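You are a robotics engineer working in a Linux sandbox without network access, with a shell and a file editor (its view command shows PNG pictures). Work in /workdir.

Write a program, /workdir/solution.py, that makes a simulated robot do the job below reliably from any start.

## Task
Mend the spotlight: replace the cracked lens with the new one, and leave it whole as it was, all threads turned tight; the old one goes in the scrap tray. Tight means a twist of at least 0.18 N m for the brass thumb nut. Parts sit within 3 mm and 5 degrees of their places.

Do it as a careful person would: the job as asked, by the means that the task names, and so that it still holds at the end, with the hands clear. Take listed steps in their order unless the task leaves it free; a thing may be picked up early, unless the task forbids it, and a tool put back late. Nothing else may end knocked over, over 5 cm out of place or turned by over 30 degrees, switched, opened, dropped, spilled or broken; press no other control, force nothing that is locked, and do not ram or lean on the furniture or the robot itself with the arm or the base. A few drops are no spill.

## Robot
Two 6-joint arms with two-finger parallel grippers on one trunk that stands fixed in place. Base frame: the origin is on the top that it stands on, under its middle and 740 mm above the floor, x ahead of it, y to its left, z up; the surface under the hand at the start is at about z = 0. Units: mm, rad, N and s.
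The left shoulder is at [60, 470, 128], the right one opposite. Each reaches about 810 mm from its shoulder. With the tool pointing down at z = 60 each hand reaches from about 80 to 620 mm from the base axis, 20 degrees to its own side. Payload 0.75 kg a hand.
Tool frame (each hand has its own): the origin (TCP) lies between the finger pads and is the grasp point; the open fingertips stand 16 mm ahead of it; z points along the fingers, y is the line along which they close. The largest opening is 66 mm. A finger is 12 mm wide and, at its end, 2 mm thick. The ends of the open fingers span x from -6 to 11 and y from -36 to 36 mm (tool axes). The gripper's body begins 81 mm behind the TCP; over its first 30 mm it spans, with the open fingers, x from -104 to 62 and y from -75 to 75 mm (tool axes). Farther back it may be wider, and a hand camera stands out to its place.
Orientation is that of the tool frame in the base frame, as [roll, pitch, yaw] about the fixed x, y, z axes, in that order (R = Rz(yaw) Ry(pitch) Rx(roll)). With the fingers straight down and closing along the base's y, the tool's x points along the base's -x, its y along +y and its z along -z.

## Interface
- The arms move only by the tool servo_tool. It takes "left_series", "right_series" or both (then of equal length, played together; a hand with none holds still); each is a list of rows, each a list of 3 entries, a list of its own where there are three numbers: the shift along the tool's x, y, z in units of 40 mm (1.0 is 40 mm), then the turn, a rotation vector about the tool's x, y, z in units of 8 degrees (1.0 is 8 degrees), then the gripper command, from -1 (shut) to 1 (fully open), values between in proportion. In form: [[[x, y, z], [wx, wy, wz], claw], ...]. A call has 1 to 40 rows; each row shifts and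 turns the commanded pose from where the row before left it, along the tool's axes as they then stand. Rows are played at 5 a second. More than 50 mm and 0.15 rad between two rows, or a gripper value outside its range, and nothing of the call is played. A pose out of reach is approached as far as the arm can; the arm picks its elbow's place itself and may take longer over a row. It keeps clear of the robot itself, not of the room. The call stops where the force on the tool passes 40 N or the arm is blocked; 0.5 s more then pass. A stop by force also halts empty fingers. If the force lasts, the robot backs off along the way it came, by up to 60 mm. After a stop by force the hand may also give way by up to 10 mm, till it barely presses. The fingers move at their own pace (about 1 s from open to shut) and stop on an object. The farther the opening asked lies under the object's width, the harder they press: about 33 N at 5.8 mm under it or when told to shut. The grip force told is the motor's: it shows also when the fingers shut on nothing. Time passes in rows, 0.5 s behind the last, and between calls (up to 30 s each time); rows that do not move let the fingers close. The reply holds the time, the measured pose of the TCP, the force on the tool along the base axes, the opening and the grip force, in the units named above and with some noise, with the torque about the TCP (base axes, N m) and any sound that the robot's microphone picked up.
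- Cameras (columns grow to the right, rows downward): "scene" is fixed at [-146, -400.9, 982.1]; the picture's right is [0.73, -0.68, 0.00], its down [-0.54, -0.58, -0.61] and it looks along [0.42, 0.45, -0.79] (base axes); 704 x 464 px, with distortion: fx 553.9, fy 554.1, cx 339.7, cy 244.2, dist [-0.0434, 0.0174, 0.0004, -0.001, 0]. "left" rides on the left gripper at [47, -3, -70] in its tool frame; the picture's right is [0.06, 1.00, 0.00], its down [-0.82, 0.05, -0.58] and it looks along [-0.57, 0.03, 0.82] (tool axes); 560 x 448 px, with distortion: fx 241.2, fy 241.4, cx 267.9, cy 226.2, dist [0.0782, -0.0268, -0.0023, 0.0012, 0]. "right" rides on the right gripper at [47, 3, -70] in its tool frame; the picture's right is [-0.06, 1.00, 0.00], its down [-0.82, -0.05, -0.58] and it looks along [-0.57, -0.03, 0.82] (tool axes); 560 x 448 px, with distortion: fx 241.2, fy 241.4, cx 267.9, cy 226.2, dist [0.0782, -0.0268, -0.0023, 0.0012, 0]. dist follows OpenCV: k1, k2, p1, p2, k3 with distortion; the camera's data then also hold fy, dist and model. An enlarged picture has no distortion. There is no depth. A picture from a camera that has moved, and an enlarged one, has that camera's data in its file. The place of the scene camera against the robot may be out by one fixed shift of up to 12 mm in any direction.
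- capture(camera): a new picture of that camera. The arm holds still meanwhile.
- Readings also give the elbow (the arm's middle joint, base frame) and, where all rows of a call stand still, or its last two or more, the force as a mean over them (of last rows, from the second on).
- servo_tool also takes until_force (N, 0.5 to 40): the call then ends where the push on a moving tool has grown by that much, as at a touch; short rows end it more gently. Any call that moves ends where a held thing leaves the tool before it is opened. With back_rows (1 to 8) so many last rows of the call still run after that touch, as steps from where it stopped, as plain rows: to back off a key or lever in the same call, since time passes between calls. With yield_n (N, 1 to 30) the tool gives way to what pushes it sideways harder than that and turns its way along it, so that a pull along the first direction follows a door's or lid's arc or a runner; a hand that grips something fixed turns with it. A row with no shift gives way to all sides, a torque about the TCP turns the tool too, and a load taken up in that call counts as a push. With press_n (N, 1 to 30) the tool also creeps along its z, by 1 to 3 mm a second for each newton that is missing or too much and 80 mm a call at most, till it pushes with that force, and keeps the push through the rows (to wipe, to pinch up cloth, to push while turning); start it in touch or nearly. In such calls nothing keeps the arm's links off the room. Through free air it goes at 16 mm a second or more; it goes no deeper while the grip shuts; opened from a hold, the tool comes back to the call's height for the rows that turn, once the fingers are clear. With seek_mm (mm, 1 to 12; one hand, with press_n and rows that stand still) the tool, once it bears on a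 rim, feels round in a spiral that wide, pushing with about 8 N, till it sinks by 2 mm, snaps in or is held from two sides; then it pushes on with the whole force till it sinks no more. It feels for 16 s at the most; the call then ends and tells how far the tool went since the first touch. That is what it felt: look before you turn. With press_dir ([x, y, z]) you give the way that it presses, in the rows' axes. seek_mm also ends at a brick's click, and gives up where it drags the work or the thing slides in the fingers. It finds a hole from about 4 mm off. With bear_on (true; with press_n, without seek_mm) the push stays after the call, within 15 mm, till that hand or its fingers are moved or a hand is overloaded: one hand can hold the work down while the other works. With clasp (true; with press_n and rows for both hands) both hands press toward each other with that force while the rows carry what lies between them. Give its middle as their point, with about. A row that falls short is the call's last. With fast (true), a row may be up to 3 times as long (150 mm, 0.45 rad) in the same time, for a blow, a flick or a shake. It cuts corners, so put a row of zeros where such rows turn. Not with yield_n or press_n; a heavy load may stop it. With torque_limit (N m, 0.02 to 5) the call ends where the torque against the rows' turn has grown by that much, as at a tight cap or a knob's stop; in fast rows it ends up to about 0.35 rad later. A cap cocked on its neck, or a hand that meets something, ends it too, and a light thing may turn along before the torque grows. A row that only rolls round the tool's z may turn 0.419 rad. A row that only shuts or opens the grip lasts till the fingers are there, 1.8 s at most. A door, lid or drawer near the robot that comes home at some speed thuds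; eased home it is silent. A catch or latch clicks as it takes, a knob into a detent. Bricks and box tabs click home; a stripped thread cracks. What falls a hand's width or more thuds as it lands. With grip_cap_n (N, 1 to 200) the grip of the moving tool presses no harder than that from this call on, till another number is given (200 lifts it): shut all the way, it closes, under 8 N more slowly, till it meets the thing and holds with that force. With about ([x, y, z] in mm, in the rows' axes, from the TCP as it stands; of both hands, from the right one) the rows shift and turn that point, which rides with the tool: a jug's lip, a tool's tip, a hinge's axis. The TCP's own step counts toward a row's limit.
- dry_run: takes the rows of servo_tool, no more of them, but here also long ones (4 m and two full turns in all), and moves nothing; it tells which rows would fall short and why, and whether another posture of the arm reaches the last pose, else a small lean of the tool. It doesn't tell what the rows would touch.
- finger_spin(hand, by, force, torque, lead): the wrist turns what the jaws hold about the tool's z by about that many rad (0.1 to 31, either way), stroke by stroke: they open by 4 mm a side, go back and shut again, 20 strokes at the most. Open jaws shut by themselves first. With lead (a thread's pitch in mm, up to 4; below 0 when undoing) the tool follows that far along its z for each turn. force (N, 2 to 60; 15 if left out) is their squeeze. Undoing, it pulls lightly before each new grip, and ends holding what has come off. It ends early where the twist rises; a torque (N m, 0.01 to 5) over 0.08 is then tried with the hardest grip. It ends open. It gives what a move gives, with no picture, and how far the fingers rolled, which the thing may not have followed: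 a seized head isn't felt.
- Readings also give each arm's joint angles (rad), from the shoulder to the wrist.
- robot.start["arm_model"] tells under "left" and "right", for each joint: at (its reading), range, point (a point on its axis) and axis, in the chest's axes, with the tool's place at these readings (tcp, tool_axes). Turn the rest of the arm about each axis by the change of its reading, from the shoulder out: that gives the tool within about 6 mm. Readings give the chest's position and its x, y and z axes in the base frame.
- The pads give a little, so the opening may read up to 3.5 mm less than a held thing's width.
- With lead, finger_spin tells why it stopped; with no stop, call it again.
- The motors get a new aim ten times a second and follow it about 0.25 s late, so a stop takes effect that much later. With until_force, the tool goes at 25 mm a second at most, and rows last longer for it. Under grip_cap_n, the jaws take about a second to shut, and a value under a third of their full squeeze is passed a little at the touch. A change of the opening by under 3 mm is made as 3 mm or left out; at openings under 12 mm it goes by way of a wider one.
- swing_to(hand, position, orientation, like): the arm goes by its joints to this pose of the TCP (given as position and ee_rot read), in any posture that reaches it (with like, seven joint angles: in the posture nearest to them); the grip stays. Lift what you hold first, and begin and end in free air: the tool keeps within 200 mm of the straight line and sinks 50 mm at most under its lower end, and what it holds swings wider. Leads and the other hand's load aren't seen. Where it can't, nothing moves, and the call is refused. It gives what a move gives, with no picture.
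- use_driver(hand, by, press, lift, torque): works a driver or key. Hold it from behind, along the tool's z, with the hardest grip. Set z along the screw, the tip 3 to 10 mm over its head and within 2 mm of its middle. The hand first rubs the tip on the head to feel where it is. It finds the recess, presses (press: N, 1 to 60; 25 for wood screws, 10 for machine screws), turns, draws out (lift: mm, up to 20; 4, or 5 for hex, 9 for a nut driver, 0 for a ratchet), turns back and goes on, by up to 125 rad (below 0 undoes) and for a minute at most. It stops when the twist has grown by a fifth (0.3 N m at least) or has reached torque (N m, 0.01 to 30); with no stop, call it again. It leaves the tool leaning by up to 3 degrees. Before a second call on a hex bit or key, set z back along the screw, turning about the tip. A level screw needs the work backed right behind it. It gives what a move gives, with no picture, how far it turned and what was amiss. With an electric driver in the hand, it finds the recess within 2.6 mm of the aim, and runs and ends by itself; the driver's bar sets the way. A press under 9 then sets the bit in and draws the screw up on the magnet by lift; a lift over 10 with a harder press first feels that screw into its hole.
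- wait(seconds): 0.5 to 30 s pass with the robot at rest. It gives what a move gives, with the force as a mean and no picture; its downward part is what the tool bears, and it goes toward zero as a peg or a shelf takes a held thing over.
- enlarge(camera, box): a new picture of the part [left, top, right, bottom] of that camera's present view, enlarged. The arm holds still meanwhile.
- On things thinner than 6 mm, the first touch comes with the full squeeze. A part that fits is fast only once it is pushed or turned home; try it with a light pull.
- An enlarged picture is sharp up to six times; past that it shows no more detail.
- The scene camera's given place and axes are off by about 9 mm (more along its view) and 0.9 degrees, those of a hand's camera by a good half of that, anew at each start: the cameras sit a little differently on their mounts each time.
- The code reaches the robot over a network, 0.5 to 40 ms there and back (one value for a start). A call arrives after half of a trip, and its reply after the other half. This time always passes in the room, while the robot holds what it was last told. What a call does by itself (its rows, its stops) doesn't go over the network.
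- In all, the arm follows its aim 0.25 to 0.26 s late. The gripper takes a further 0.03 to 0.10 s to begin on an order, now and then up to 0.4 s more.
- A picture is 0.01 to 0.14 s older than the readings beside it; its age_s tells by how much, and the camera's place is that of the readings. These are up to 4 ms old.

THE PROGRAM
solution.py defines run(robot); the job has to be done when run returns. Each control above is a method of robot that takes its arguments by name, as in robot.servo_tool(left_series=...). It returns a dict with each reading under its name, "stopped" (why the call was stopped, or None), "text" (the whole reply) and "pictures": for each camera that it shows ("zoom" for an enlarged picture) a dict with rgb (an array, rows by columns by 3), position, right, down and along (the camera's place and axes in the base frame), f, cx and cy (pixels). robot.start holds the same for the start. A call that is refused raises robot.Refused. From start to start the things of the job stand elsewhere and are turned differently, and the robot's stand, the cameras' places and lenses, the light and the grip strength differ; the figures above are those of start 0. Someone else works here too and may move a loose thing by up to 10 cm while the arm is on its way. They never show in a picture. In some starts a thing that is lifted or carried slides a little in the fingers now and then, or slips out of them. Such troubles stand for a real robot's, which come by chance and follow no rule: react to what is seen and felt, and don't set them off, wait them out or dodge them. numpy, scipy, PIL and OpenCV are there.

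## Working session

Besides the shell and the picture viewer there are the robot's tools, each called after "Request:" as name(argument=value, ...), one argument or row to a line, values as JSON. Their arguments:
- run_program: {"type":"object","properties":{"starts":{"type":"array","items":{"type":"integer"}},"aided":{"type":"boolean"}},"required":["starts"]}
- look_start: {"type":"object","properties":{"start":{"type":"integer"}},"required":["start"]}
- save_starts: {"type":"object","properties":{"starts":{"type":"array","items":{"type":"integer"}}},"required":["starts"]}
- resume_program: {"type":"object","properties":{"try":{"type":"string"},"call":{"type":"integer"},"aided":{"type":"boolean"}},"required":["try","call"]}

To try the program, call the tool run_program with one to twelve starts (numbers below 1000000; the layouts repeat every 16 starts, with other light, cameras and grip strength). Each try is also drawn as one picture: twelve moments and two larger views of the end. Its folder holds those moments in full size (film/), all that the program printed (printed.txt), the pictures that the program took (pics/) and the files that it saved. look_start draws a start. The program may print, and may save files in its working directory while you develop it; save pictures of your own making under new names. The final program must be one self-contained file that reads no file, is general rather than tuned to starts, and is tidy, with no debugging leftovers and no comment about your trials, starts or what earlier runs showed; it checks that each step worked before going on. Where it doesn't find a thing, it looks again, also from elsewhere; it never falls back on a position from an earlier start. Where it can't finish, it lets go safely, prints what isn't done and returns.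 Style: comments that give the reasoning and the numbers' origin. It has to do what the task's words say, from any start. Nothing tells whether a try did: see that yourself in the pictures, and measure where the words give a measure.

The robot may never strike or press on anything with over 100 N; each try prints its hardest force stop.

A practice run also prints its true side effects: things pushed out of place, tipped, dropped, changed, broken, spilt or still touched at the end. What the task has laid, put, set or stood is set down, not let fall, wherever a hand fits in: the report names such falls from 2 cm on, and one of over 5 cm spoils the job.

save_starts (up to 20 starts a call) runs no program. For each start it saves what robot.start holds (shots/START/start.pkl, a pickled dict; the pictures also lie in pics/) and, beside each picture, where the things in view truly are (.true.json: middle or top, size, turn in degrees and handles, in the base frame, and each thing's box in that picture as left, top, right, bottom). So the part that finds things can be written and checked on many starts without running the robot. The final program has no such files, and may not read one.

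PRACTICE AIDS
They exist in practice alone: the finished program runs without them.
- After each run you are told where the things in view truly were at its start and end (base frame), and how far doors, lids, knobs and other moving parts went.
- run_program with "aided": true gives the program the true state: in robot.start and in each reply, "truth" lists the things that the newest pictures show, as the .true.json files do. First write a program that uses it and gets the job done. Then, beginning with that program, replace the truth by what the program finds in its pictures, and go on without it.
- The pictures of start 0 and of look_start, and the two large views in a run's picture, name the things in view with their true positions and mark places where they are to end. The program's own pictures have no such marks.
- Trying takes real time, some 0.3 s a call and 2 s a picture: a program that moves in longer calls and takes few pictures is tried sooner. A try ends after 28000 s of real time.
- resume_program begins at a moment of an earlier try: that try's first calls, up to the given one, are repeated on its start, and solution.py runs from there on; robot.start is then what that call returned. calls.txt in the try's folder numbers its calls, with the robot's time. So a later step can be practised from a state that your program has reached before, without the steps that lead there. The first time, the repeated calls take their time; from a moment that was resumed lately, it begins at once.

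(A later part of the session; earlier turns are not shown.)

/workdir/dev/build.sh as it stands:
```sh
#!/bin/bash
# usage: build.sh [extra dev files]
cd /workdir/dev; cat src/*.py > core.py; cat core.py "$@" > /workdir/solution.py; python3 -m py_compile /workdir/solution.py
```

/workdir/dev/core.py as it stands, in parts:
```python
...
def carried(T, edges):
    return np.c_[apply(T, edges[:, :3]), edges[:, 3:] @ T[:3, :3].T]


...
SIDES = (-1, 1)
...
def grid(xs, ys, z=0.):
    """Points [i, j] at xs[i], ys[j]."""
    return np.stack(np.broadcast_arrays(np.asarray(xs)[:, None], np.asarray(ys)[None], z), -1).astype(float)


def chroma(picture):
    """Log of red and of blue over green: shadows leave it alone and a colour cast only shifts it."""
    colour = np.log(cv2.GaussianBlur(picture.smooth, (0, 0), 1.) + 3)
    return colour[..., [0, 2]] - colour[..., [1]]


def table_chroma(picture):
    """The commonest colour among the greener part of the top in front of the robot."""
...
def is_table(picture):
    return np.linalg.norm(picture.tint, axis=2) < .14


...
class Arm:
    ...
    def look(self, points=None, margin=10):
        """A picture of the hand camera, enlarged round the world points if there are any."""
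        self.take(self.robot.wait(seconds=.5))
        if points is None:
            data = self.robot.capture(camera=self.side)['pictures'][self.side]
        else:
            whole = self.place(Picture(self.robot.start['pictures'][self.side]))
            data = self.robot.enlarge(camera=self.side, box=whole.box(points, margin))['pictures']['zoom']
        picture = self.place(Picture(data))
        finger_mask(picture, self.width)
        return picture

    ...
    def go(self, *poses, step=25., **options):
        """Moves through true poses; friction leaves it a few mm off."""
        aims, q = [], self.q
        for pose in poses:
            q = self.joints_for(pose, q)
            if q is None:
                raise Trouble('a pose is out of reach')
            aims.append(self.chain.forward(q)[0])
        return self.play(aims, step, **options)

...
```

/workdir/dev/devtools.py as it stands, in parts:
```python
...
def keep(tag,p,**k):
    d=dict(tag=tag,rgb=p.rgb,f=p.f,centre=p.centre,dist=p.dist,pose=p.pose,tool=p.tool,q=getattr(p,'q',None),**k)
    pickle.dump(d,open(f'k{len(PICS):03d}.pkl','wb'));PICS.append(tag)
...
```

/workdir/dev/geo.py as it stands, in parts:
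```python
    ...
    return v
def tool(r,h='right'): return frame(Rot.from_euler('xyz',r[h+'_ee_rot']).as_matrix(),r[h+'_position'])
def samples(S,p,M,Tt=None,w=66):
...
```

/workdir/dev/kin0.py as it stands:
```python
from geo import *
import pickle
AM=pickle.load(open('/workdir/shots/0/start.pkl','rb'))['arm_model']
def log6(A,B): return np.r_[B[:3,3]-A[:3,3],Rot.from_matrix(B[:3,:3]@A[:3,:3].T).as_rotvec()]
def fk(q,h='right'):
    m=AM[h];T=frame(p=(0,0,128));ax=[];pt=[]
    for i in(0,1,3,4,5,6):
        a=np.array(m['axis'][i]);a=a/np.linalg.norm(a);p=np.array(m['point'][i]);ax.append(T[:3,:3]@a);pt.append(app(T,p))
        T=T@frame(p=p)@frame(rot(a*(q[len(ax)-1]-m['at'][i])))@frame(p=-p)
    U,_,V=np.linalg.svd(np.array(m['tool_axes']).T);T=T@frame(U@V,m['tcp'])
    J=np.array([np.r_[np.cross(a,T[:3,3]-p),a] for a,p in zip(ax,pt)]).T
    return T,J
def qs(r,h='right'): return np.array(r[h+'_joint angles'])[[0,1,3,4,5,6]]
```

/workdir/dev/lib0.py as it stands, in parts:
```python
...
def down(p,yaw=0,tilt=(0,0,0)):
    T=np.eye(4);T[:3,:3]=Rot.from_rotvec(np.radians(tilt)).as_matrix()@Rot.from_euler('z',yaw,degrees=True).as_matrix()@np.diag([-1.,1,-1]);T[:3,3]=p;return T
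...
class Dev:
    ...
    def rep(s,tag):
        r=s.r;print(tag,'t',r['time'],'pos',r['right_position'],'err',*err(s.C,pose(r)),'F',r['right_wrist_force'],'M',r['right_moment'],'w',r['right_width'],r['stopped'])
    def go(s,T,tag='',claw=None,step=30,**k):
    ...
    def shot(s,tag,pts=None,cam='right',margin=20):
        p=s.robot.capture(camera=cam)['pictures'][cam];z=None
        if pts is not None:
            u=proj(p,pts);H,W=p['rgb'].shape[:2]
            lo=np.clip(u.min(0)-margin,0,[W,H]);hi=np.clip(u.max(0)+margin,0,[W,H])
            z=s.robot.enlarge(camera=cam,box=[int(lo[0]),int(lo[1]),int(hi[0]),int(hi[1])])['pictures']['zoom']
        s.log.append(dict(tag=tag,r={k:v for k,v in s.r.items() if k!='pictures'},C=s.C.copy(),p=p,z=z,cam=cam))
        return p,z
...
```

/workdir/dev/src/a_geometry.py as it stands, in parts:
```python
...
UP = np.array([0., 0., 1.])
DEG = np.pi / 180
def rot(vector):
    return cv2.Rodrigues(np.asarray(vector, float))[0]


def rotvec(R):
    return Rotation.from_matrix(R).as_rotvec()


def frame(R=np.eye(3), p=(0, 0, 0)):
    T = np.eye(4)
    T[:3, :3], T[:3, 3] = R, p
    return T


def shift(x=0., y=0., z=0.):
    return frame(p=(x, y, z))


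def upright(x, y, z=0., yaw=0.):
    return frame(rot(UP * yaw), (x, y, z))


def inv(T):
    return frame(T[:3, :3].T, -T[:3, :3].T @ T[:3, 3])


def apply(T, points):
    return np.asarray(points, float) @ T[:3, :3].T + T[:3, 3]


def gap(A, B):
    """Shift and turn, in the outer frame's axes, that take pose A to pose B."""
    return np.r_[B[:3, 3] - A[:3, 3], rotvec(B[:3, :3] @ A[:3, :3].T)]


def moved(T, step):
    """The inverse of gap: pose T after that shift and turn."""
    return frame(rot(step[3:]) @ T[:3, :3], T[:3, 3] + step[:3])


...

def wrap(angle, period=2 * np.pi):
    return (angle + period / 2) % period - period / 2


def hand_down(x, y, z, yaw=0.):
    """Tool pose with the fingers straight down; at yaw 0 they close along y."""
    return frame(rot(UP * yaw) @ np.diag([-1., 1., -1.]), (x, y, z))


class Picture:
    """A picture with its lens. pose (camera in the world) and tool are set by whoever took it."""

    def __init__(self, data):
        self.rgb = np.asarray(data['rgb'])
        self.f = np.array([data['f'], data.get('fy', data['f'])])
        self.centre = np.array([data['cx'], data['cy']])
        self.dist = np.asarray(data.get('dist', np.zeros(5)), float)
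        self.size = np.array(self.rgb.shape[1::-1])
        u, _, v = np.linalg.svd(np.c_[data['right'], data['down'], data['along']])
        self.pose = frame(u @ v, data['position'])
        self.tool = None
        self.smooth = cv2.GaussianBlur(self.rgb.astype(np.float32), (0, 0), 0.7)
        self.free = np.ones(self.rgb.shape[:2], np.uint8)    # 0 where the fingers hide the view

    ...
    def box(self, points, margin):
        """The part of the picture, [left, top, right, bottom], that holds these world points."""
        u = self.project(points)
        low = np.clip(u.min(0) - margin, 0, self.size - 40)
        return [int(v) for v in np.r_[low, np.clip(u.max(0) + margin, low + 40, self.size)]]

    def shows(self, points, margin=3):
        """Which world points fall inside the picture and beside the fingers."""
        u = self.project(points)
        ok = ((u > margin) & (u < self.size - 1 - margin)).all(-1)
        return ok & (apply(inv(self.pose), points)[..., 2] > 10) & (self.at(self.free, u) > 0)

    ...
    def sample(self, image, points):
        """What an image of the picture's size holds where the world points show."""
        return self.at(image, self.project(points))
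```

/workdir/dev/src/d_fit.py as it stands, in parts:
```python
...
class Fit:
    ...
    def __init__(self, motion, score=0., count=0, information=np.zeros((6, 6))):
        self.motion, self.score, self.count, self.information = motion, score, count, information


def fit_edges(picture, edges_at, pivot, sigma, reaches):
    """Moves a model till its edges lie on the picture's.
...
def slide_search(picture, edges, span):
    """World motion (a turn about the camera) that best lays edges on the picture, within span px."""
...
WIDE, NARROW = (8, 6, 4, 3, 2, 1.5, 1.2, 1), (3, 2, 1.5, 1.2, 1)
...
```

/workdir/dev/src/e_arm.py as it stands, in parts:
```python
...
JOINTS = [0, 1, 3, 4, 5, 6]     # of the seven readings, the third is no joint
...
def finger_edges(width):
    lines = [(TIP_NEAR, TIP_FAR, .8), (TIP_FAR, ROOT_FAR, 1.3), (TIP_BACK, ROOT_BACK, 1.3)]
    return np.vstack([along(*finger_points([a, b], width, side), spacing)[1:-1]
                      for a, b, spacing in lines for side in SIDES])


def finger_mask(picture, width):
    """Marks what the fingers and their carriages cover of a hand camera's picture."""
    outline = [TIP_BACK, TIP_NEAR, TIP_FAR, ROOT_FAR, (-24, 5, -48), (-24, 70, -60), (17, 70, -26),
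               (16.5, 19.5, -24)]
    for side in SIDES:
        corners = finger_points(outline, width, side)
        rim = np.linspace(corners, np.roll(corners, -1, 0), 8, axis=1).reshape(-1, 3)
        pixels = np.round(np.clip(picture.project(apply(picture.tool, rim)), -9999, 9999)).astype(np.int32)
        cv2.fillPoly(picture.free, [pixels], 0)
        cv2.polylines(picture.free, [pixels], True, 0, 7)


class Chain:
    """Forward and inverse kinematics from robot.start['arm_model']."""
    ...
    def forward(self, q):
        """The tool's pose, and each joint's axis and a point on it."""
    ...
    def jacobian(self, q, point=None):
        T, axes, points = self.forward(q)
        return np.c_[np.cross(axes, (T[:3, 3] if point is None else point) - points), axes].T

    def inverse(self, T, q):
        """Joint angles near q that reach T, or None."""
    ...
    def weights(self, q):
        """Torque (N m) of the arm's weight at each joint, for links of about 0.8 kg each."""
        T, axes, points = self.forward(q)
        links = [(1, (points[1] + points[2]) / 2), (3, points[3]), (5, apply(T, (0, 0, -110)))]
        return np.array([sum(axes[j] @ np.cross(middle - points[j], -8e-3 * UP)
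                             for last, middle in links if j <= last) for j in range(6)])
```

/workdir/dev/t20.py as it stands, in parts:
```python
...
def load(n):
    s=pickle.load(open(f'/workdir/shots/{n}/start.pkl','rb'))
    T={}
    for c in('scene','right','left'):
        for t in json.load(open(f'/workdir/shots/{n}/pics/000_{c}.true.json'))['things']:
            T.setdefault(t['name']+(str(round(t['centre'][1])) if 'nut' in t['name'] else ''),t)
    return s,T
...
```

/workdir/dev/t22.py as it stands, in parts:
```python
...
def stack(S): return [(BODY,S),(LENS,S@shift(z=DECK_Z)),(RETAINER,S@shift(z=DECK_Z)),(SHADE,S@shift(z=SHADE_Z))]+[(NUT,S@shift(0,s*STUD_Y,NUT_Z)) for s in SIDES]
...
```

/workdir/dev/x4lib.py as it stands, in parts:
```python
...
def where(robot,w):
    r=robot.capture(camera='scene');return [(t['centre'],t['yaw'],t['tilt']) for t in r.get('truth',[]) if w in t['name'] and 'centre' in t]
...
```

```bash
cd /workdir/dev; git init -q . 2>/dev/null; rm -f G005.pkl; mkdir -p old; cp -r src old/src_v1; mv t[0-9].py t1[0-3].py x[0-9]*.py ba.py geo.py kin0.py lib0.py vis0.py *.pkl old/ 2>/dev/null
cat > src/f_control.py <<'EOF'


class Mishap(Exception):
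    """A step went wrong and may be tried again."""


class Trouble(Exception):
    """The job can't be finished."""


# The hand cameras' nominal place on the tool, and the arm's lengths, from the robot's description.
MOUNTS = {side: frame(Rotation.from_euler('xyz', [-35.09, 0, 90 - sign * 3.43], degrees=True).as_matrix(),
                      (47.3, -sign * 2.8, -70.3)) for side, sign in (('left', 1), ('right', -1))}
UPPER_ARM, FOREARM, HAND = 306., 300., 200.
REACH = UPPER_ARM + FOREARM - 16    # shoulder to wrist, with some left for corrections
WOUND = 2.8                         # rad that the wrist is rolled either way; its stops are at 3.05
OPEN = 66.
SPOT_PIVOT, TIP_PIVOT = np.array([0., 0., 150.]), np.array([0., 0., 10.])


class Arm:
    """One arm. Its readings come from the motors and are off by some mm and degrees, so it learns
    its errors from pictures of the spotlight and of its own fingers. Poses called true include them."""

    # Likely size of the errors: joint zeros, sag (rad per N m), camera mount, spotlight's x, y and yaw.
    PRIOR = np.r_[np.array([.3, 1.5, 1.5, 2.5, 2.5, 2.5]) * DEG, [.004] * 4, six(4., .5), [30, 30, 10 * DEG]]

    def __init__(self, robot, side):
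        self.robot, self.side = robot, side
        self.chain = Chain(robot.start, side)
        self.shoulder = self.chain.forward(self.chain.at)[2][1]
        self.errors, self.spot_guess, self.sightings = np.zeros(19), np.eye(4), []
        self.claw, self.load = 1., None
        self.take(robot.start)
        self.aim = self.read.copy()     # the commanded pose, in the readings' terms
        self.home = self.tool
        self.view = self.place(Picture(robot.start['pictures'][side]))
        self.table = table_chroma(self.view)
        self.prepare(self.view)

    # -- readings

    def take(self, reply):
        self.reply = reply
        self.read = frame(Rotation.from_euler('xyz', reply[self.side + '_ee_rot']).as_matrix(),
                          reply[self.side + '_position'])
        # Joint angles and pose are both rounded; together they are finer than either.
        q = np.array(reply[self.side + '_joint angles'])[JOINTS]
        J = self.chain.jacobian(q)
        JW = J.T / six(.1, .04) ** 2
        self.q = q + np.linalg.solve(JW @ J + np.eye(6) / 6e-4 ** 2, JW @ gap(self.chain.forward(q)[0], self.read))
        self.width = reply[self.side + '_width']
        self.force, self.moment = (np.array(reply[self.side + k]) for k in ('_wrist_force', '_moment'))

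    def slack(self, weights):
        return self.errors[:6] + np.r_[0, self.errors[6:10], 0] * weights

    def tool_at(self, q):
        return self.chain.forward(q + self.slack(self.chain.weights(q)))[0]

    @property
    def tool(self):
        return self.tool_at(self.q)

    @property
    def height(self):
        return self.tool[2, 3]

    @property
    def mount(self):
        return moved(MOUNTS[self.side], self.errors[10:16])

    @property
    def spot(self):
        x, y, yaw = self.errors[16:]
        return moved(self.spot_guess, np.array([x, y, 0, 0, 0, yaw]))

    def bearing(self, point):
        """The yaw at which the wrist is unrolled over that point."""
        return np.arctan2(point[1] - self.shoulder[1], point[0] - self.shoulder[0])

    def roll_at(self, pose):
        """How far the wrist is rolled in a pose; it grows as the tool turns clockwise, seen from above."""
        level = rot(-lean_of(pose)) @ pose[:3, :3]
        return wrap(self.bearing(pose[:3, 3]) - np.arctan2(-level[0, 1], level[1, 1]))

    def rolled(self, point, roll):
        return hand_down(*point, self.bearing(point) - roll)

    def reaches(self, pose):
        return (170 < np.linalg.norm(pose[:2, 3] - self.shoulder[:2]) and abs(self.roll_at(pose)) < WOUND + .05
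                and np.linalg.norm(apply(pose, (0, 0, -HAND)) - self.shoulder) < REACH)

    # -- calibration

    def learn(self, picture, seen, fit, on_arm):
        """Adds a sighting (the pose seen of the spotlight's or the fingers' pivot) and solves anew."""
        floor = six(.25, (.15, .25, .1)) if on_arm else six(.05, .1)     # what the models leave unexplained
        spread = np.linalg.inv(fit.information + np.diag(six(30., 20.) ** -2)) + np.diag(floor ** 2)
        self.sightings.append((picture.q if on_arm else None, self.chain.weights(picture.q),
                               inv(picture.pose) @ seen, np.linalg.inv(spread)))
        for _ in range(3):
            A = np.diag(self.PRIOR ** -2.)
            b = -A @ self.errors
            for sighting in self.sightings:
                miss, J = self.miss(*sighting[:3])
                weight = sighting[3] / max(1., np.sqrt(miss @ sighting[3] @ miss) / 4)     # outliers count less
                A += J.T @ weight @ J
                b -= J.T @ weight @ miss
            self.errors += np.linalg.solve(A, b)

    def miss(self, q, weights, seen):
        """How far a sighting lies from where it should, and how that changes with the errors."""
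        J = np.zeros((6, 19))
        if q is None:
            tool, expected = np.eye(4), shift(*TIP_PIVOT)
        else:
            q = q + self.slack(weights)
            tool, expected = self.chain.forward(q)[0], self.spot @ shift(*SPOT_PIVOT)
            J[:, :6] = self.chain.jacobian(q, expected[:3, 3])
            J[:, 6:10] = J[:, 1:5] * weights[1:5]
            J[(0, 1, 5), (16, 17, 18)] = -1
        camera, axes = tool @ self.mount, tool[:3, :3]
        J[:3, 10:13] = J[3:, 13:16] = axes
        J[:3, 13:16] = np.cross(axes.T, expected[:3, 3] - camera[:3, 3]).T
        return gap(expected, camera @ seen), J

    def learn_fingers(self):
        """The fingers' edges tie the camera to the tool."""
        edges = finger_edges(self.width)
        picture = self.look(apply(self.tool, edges[:, :3]), 25)
        picture.pose, picture.free[:] = self.mount, 1

        def edges_at(motion):
            shown = carried(motion, edges)
            return shown[picture.shows(shown[:, :3])]

        first = slide_search(picture, edges_at(np.eye(4)), 45)
        fit = fit_edges(picture, lambda motion: edges_at(motion @ first), apply(first, TIP_PIVOT), six(4., 2.), WIDE)
        log('fingers', self.side, fit, gap(shift(*TIP_PIVOT), fit.motion @ first @ shift(*TIP_PIVOT)) * KK)  #D
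        keep('fingers', picture, S=fit.motion @ first, width=self.width)  #D
        if fit.score > .4:
            self.learn(picture, fit.motion @ first @ shift(*TIP_PIVOT), fit, False)
        return fit.score > .4

    # -- pictures

    def look(self, points=None, margin=10):
        """A picture of the hand camera, enlarged round the world points if there are any."""
        self.take(self.robot.wait(seconds=.5))      # the picture is older than the readings
        if points is None:
            data = self.robot.capture(camera=self.side)['pictures'][self.side]
        else:
            self.view.pose = self.tool @ self.mount
            data = self.robot.enlarge(camera=self.side, box=self.view.box(points, margin))['pictures']['zoom']
        return self.prepare(self.place(Picture(data)))

    def place(self, picture):
        picture.q = self.q if picture.q is None else picture.q
        picture.tool = self.tool_at(picture.q)
        picture.pose = picture.tool @ self.mount
        return picture

    def prepare(self, picture):
        finger_mask(picture, self.width)
        picture.tint = chroma(picture) - self.table
        return picture

    # -- motion

    def play(self, aims, step=25., turn=.12, **options):
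        """Sends the command straight through the aims, step mm or turn rad a row at most.
        False if one of the options ended the call."""
        rows = []
        for aim in aims:
            way = gap(self.aim, aim)
            count = int(np.ceil(max(1, np.linalg.norm(way[:3]) / step, np.linalg.norm(way[3:]) / turn)))
            for _ in range(count):
                ahead = moved(self.aim, way / count)
                local = inv(self.aim) @ ahead
                rows.append([(local[:3, 3] / 40).tolist(), (rotvec(local[:3, :3]) / (8 * DEG)).tolist(), self.claw])
                self.aim = ahead
        for first in range(0, len(rows), 40):
            self.take(self.robot.servo_tool(**{self.side + '_series': rows[first:first + 40]}, **options))
            if self.reply['stopped']:
                self.aim = self.read.copy()
            if self.load and self.width < self.load.width - 8:
                raise Mishap(f'the {self.load.name} has left the fingers')
            if self.reply['stopped']:
                if not options:
                    raise Mishap('a move was stopped: ' + str(self.reply['stopped']))
                return False
        return True

    def go(self, poses, step=25.):
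        """Moves through true poses; friction leaves it a few mm off the last."""
        aims, q = [], self.q
        for pose in poses:
            q = self.chain.inverse(pose, q)
            if q is None:
                raise Mishap('a pose is out of reach')
            aims.append(self.chain.forward(q - self.slack(self.chain.weights(q)))[0])
        self.play(aims, step)
        # The command itself is never told. Friction pulls now this way, now that, so on average the
        # arm comes to rest on it.
        self.aim = moved(self.aim, .2 * gap(self.aim, self.read))

    def nudge(self, way, step=4., **options):
        """Shifts the command by a world shift, and a turn if there is one."""
        return self.play([moved(self.aim, np.r_[way, np.zeros(6 - len(way))])], step, **options)

    def glide(self, pose, stages=(.5, .65, 1.)):
        """Comes down on a true pose in stages, each making up for most of what it is off to the side.
        Joints that stick follow small corrections only while they are on the move anyway."""
        for share in stages:
            self.nudge(gap(self.tool, pose) * (.8, .8, share, .7, .7, .7), 5.)
        return gap(self.tool, pose)

    def sink(self, floor, step=2.5):
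        """Goes on down till the tool bears on something; False if it gets to floor without that."""
        stalled = 0.
        while self.height > floor:
            before = self.height
            self.nudge(-step * UP)
            stalled = max(0., stalled + step - 1.5 * (before - self.height))
            log('      sink', self.tool[:3, 3], round(stalled, 1), self.force)  #D
            # Friction alone reads up to about 5 N; each mm of stall presses with some 3 N.
            if stalled > (1.5 if self.force[2] > 9 else 4 if self.force[2] > 5 else 8):
                return True
        return False

    def rise(self, height, step=8.):
        self.nudge(max(0., height - self.height) * UP, step)

    def roll(self, angle, way=(0, 0, 0), turn=.4, **options):
        """Rolls about the tool's z, clockwise from above if positive, while shifting by way."""
        return self.play([shift(*np.multiply(way, k / 2)) @ self.aim @ upright(0, 0, 0, angle * k / 2)
                          for k in (1, 2)], 25., turn, **options)

    def grip(self, width, **options):
        self.claw = float(np.clip(2 * width / OPEN - 1, -1, 1))
        self.play([self.aim], **options)
EOF
cat > src/g_room.py <<'EOF'


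# ---------------------------------------------------------------- free space

def hand_spheres(width):
    """Spheres (x, y, z, r in the tool frame) that make up a hand with that opening."""
    fingers = [(x, side * (width / 2 + y), z, r) for side in SIDES for x, y, z, r in
               ((3, 2, 12, 5), (1, 5, -4, 9), (-1, 10, -25, 14), (-3, 14, -50, 19), (-3, 18, -70, 20))]
    rail = [(x, y, -98, 17) for x in (-18, 5, 28) for y in (-58, -29, 0, 29, 58)]
    cameras = [(-50, 0, -106, 25), (-80, 0, -106, 25), (-80, 0, -135, 25), (46, 0, -75, 17), (46, 0, -97, 17)]
    return np.array(fingers + rail + cameras + [(0, 0, z, 38) for z in (-135, -170, -HAND)], float)


def load_spheres(part, held):
    """Points on the outline of a held part, as spheres of no size."""
    points = np.vstack([apply(solid.pose, solid.edges(np.zeros(3))[::4, :3]) for solid in part.solids])
    return np.c_[apply(held, points), np.zeros(len(points))]


class Room:
    """How high things stand on the top. A line of sight that ends on the bare table is free all
    the way; what no picture has shown to be free counts as taken."""

    CELL, FAR = 5., 70.
    TALL = 290.     # nothing on the top is higher than the leaflet's stand

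    def __init__(self):
        self.cells = grid(np.arange(-100, 760, self.CELL), np.arange(-680, 620, self.CELL))
        self.forget()

    def forget(self):
        self.heights = np.full(self.cells.shape[:2], self.TALL)

    def carve(self, picture, doubt=1):
        """doubt: the pixels by which the camera's pose may be off."""
        table = ndimage.binary_closing(is_table(picture), iterations=2)       # specks and scratches
        table = ndimage.binary_erosion(table & (picture.free > 0), iterations=doubt + 1)
        for z in (0, 10, 20, 32, 46, 62, 80, 100, 120, 140, 165, 190, 215, 240, 265):
            open_to = self.heights > z
            points = self.cells[open_to] + z * UP
            free = picture.shows(points) & picture.sample(table, points)
            self.heights[open_to] = np.where(free, z, self.heights[open_to])

    def covered(self, pose, half_x, half_y):
        x, y, _ = np.moveaxis(apply(inv(pose), self.cells + pose[2, 3] * UP), -1, 0)
        return (abs(x) < half_x) & (abs(y) < half_y)

    def lift_out(self, part):
        """Takes a loose part, with the low shadow that it leaves in the pictures, out of the map."""
        near = self.covered(part.pose, *(part.size[:2] / 2 + 20))
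        self.heights[near & (self.heights < part.size[2] + 30)] = 0

    def index(self, points):
        cells = np.round((points - self.cells[0, 0]) / self.CELL).astype(int)
        return tuple(np.moveaxis(np.clip(cells, 0, np.array(self.cells.shape[:2] + (79,)) - 1), -1, 0))

    def furnish(self, things):
        """Works out each point's distance to the map and to things, a list of (part, pose)."""
        heights = self.heights.copy()
        for part, pose in things:
            heights[self.covered(pose, *(part.size[:2] / 2 + 8))] = 0     # its model is better than the map
        for part, pose in things:
            x, y, _ = np.moveaxis(apply(inv(pose), self.cells + pose[2, 3] * UP), -1, 0)
            heights = np.maximum(heights, part.face(x, y) * (pose[2, 3] + part.face_z))
            for solid in part.solids:
                points = apply(pose @ solid.pose, solid.edges(np.zeros(3))[:, :3])
                np.maximum.at(heights, self.index(points)[:2], points[:, 2])
        self.level = heights
        flat = np.stack([cv2.distanceTransform((heights <= max(z - self.CELL / 2, 0)).astype(np.uint8), cv2.DIST_L2, 5)
                         for z in np.arange(79) * self.CELL], -1)
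        flat = np.minimum(flat * self.CELL, self.FAR) ** 2
        squares = flat.copy()
        for k in range(1, int(self.FAR / self.CELL)):
            np.minimum(squares[..., k:], flat[..., :-k] + (k * self.CELL) ** 2, out=squares[..., k:])
        self.distance = np.sqrt(squares)

    def clearance(self, arm, poses, spheres):
        """For each tool pose, the least distance of the hand and the forearm to anything; far below
        zero where the pose is out of reach."""
        poses = np.asarray(poses)
        points = poses[:, None, :3, 3] + np.einsum('nij,kj->nki', poses[:, :3, :3], spheres[:, :3])
        hand = (self.distance[self.index(points)] - spheres[:, 3]).min(1)
        wrist = poses[:, :3, 3] - HAND * poses[:, :3, 2]
        length = np.linalg.norm(wrist - arm.shoulder, axis=1, keepdims=True)
        out = (wrist - arm.shoulder) / length
        up = UP - out * out[:, 2:]
        run = (length ** 2 + UPPER_ARM ** 2 - FOREARM ** 2) / (2 * length)
        elbow = arm.shoulder + run * out + (np.sqrt(np.maximum(UPPER_ARM ** 2 - run ** 2, 0))
                                            * up / np.linalg.norm(up, axis=1, keepdims=True))
        forearm = self.distance[self.index(np.linspace(wrist, elbow, 10, axis=1)[:, 1:7])].min(1) - 35
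        return np.where(length[:, 0] < REACH + 8, np.minimum(hand, forearm), -999)

    def route(self, arm, goal, spheres):
        """Tool poses to the goal: up, across, perhaps by a corner, and down. The shortest way wins,
        each mm of it costing more the farther it comes within 25 mm of anything."""
        start = arm.tool
        a, b = start[:3, 3], goal[:3, 3]
        ends = np.array([np.r_[arm.roll_at(pose), lean_of(pose)] for pose in (start, goal)])
        vias = [[]] + [[arm.shoulder[:2] + r * np.array([np.cos(t), np.sin(t)])] for r in (250, 340, 430)
                       for t in np.linspace(arm.bearing(a), arm.bearing(b), 5)]
        ways = [np.array([a, np.r_[a[:2], max(a[2], z)], *[np.r_[p, z] for p in via], np.r_[b[:2], max(b[2], z)], b])
                for via in vias for z in np.arange(min(a[2], b[2]), max(360., a[2], b[2]) + 1, 15)]
        best, cheapest = None, np.inf
        for corners in sorted(ways, key=lambda way: np.linalg.norm(np.diff(way, axis=0), axis=1).sum()):
            legs = np.linalg.norm(np.diff(corners, axis=0), axis=1) + 1e-6
            if legs.sum() > cheapest:
                break
            across = np.r_[0, 0, np.cumsum(legs[1:-1]) / legs[1:-1].sum(), 1]    # it turns on the way across
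            counts = np.ceil(np.maximum(legs / 24, np.diff(across) * np.linalg.norm(ends[1] - ends[0]) / .11) - .01)
            at = np.concatenate([[0]] + [i + np.arange(1, n + 1) / n for i, n in enumerate(counts) if n])
            points = np.array([np.interp(at, range(len(corners)), c) for c in corners.T]).T
            turns = ends[0] + np.interp(at, range(len(corners)), across)[:, None] * (ends[1] - ends[0])
            poses = [frame(rot(turn[1:]) @ arm.rolled(p, turn[0])[:3, :3], p) for p, turn in zip(points, turns)]
            near = np.maximum(0, 25 - self.clearance(arm, poses, spheres))
            cost = legs.sum() + 2 * (near[1:] ** 2).sum()
            if cost < cheapest:
                best, cheapest = poses[1:], cost
        return best or [goal]
EOF
python3 - <<'EOF'
p='/workdir/dev/src/a_geometry.py';s=open(p).read()
s=s.replace('''def wrap(angle''','''def lean_of(tool):
    """The turn that takes fingers from straight down to where they point."""
    axis = np.cross(-UP, tool[:3, 2])
    return axis / np.sinc(np.arccos(np.clip(-tool[2, 2], -1, 1)) / np.pi)


def six(mm, degrees):
    """Spread of a pose: three lengths and three angles."""
    return np.r_[np.broadcast_to(mm, 3), np.broadcast_to(degrees, 3) * DEG]


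def wrap(angle''')
s=s.replace('''pose (camera in the world) and tool are set by whoever took it."""''','''Whoever took it corrects pose (the camera's) and sets the rest."""''')
s=s.replace("        self.tool = None\n","        self.q = self.tool = self.tint = None\n")
open(p,'w').write(s)
p='/workdir/dev/src/d_fit.py';s=open(p).read()
s=s.replace('''score, count, information

''','''score, count, information
    def __repr__(self): return f'fit({self.score:.2f} n{self.count})'  #D

''',1)
open(p,'w').write(s)
p='/workdir/dev/src/e_arm.py';s=open(p).read()
s=s.replace("(-24, 5, -48), (-24, 70, -60)","(-24, 5, -48), (-24, 5, -95), (-24, 70, -95)")
open(p,'w').write(s)
EOF
./build.sh
```

```text
(no output)
```

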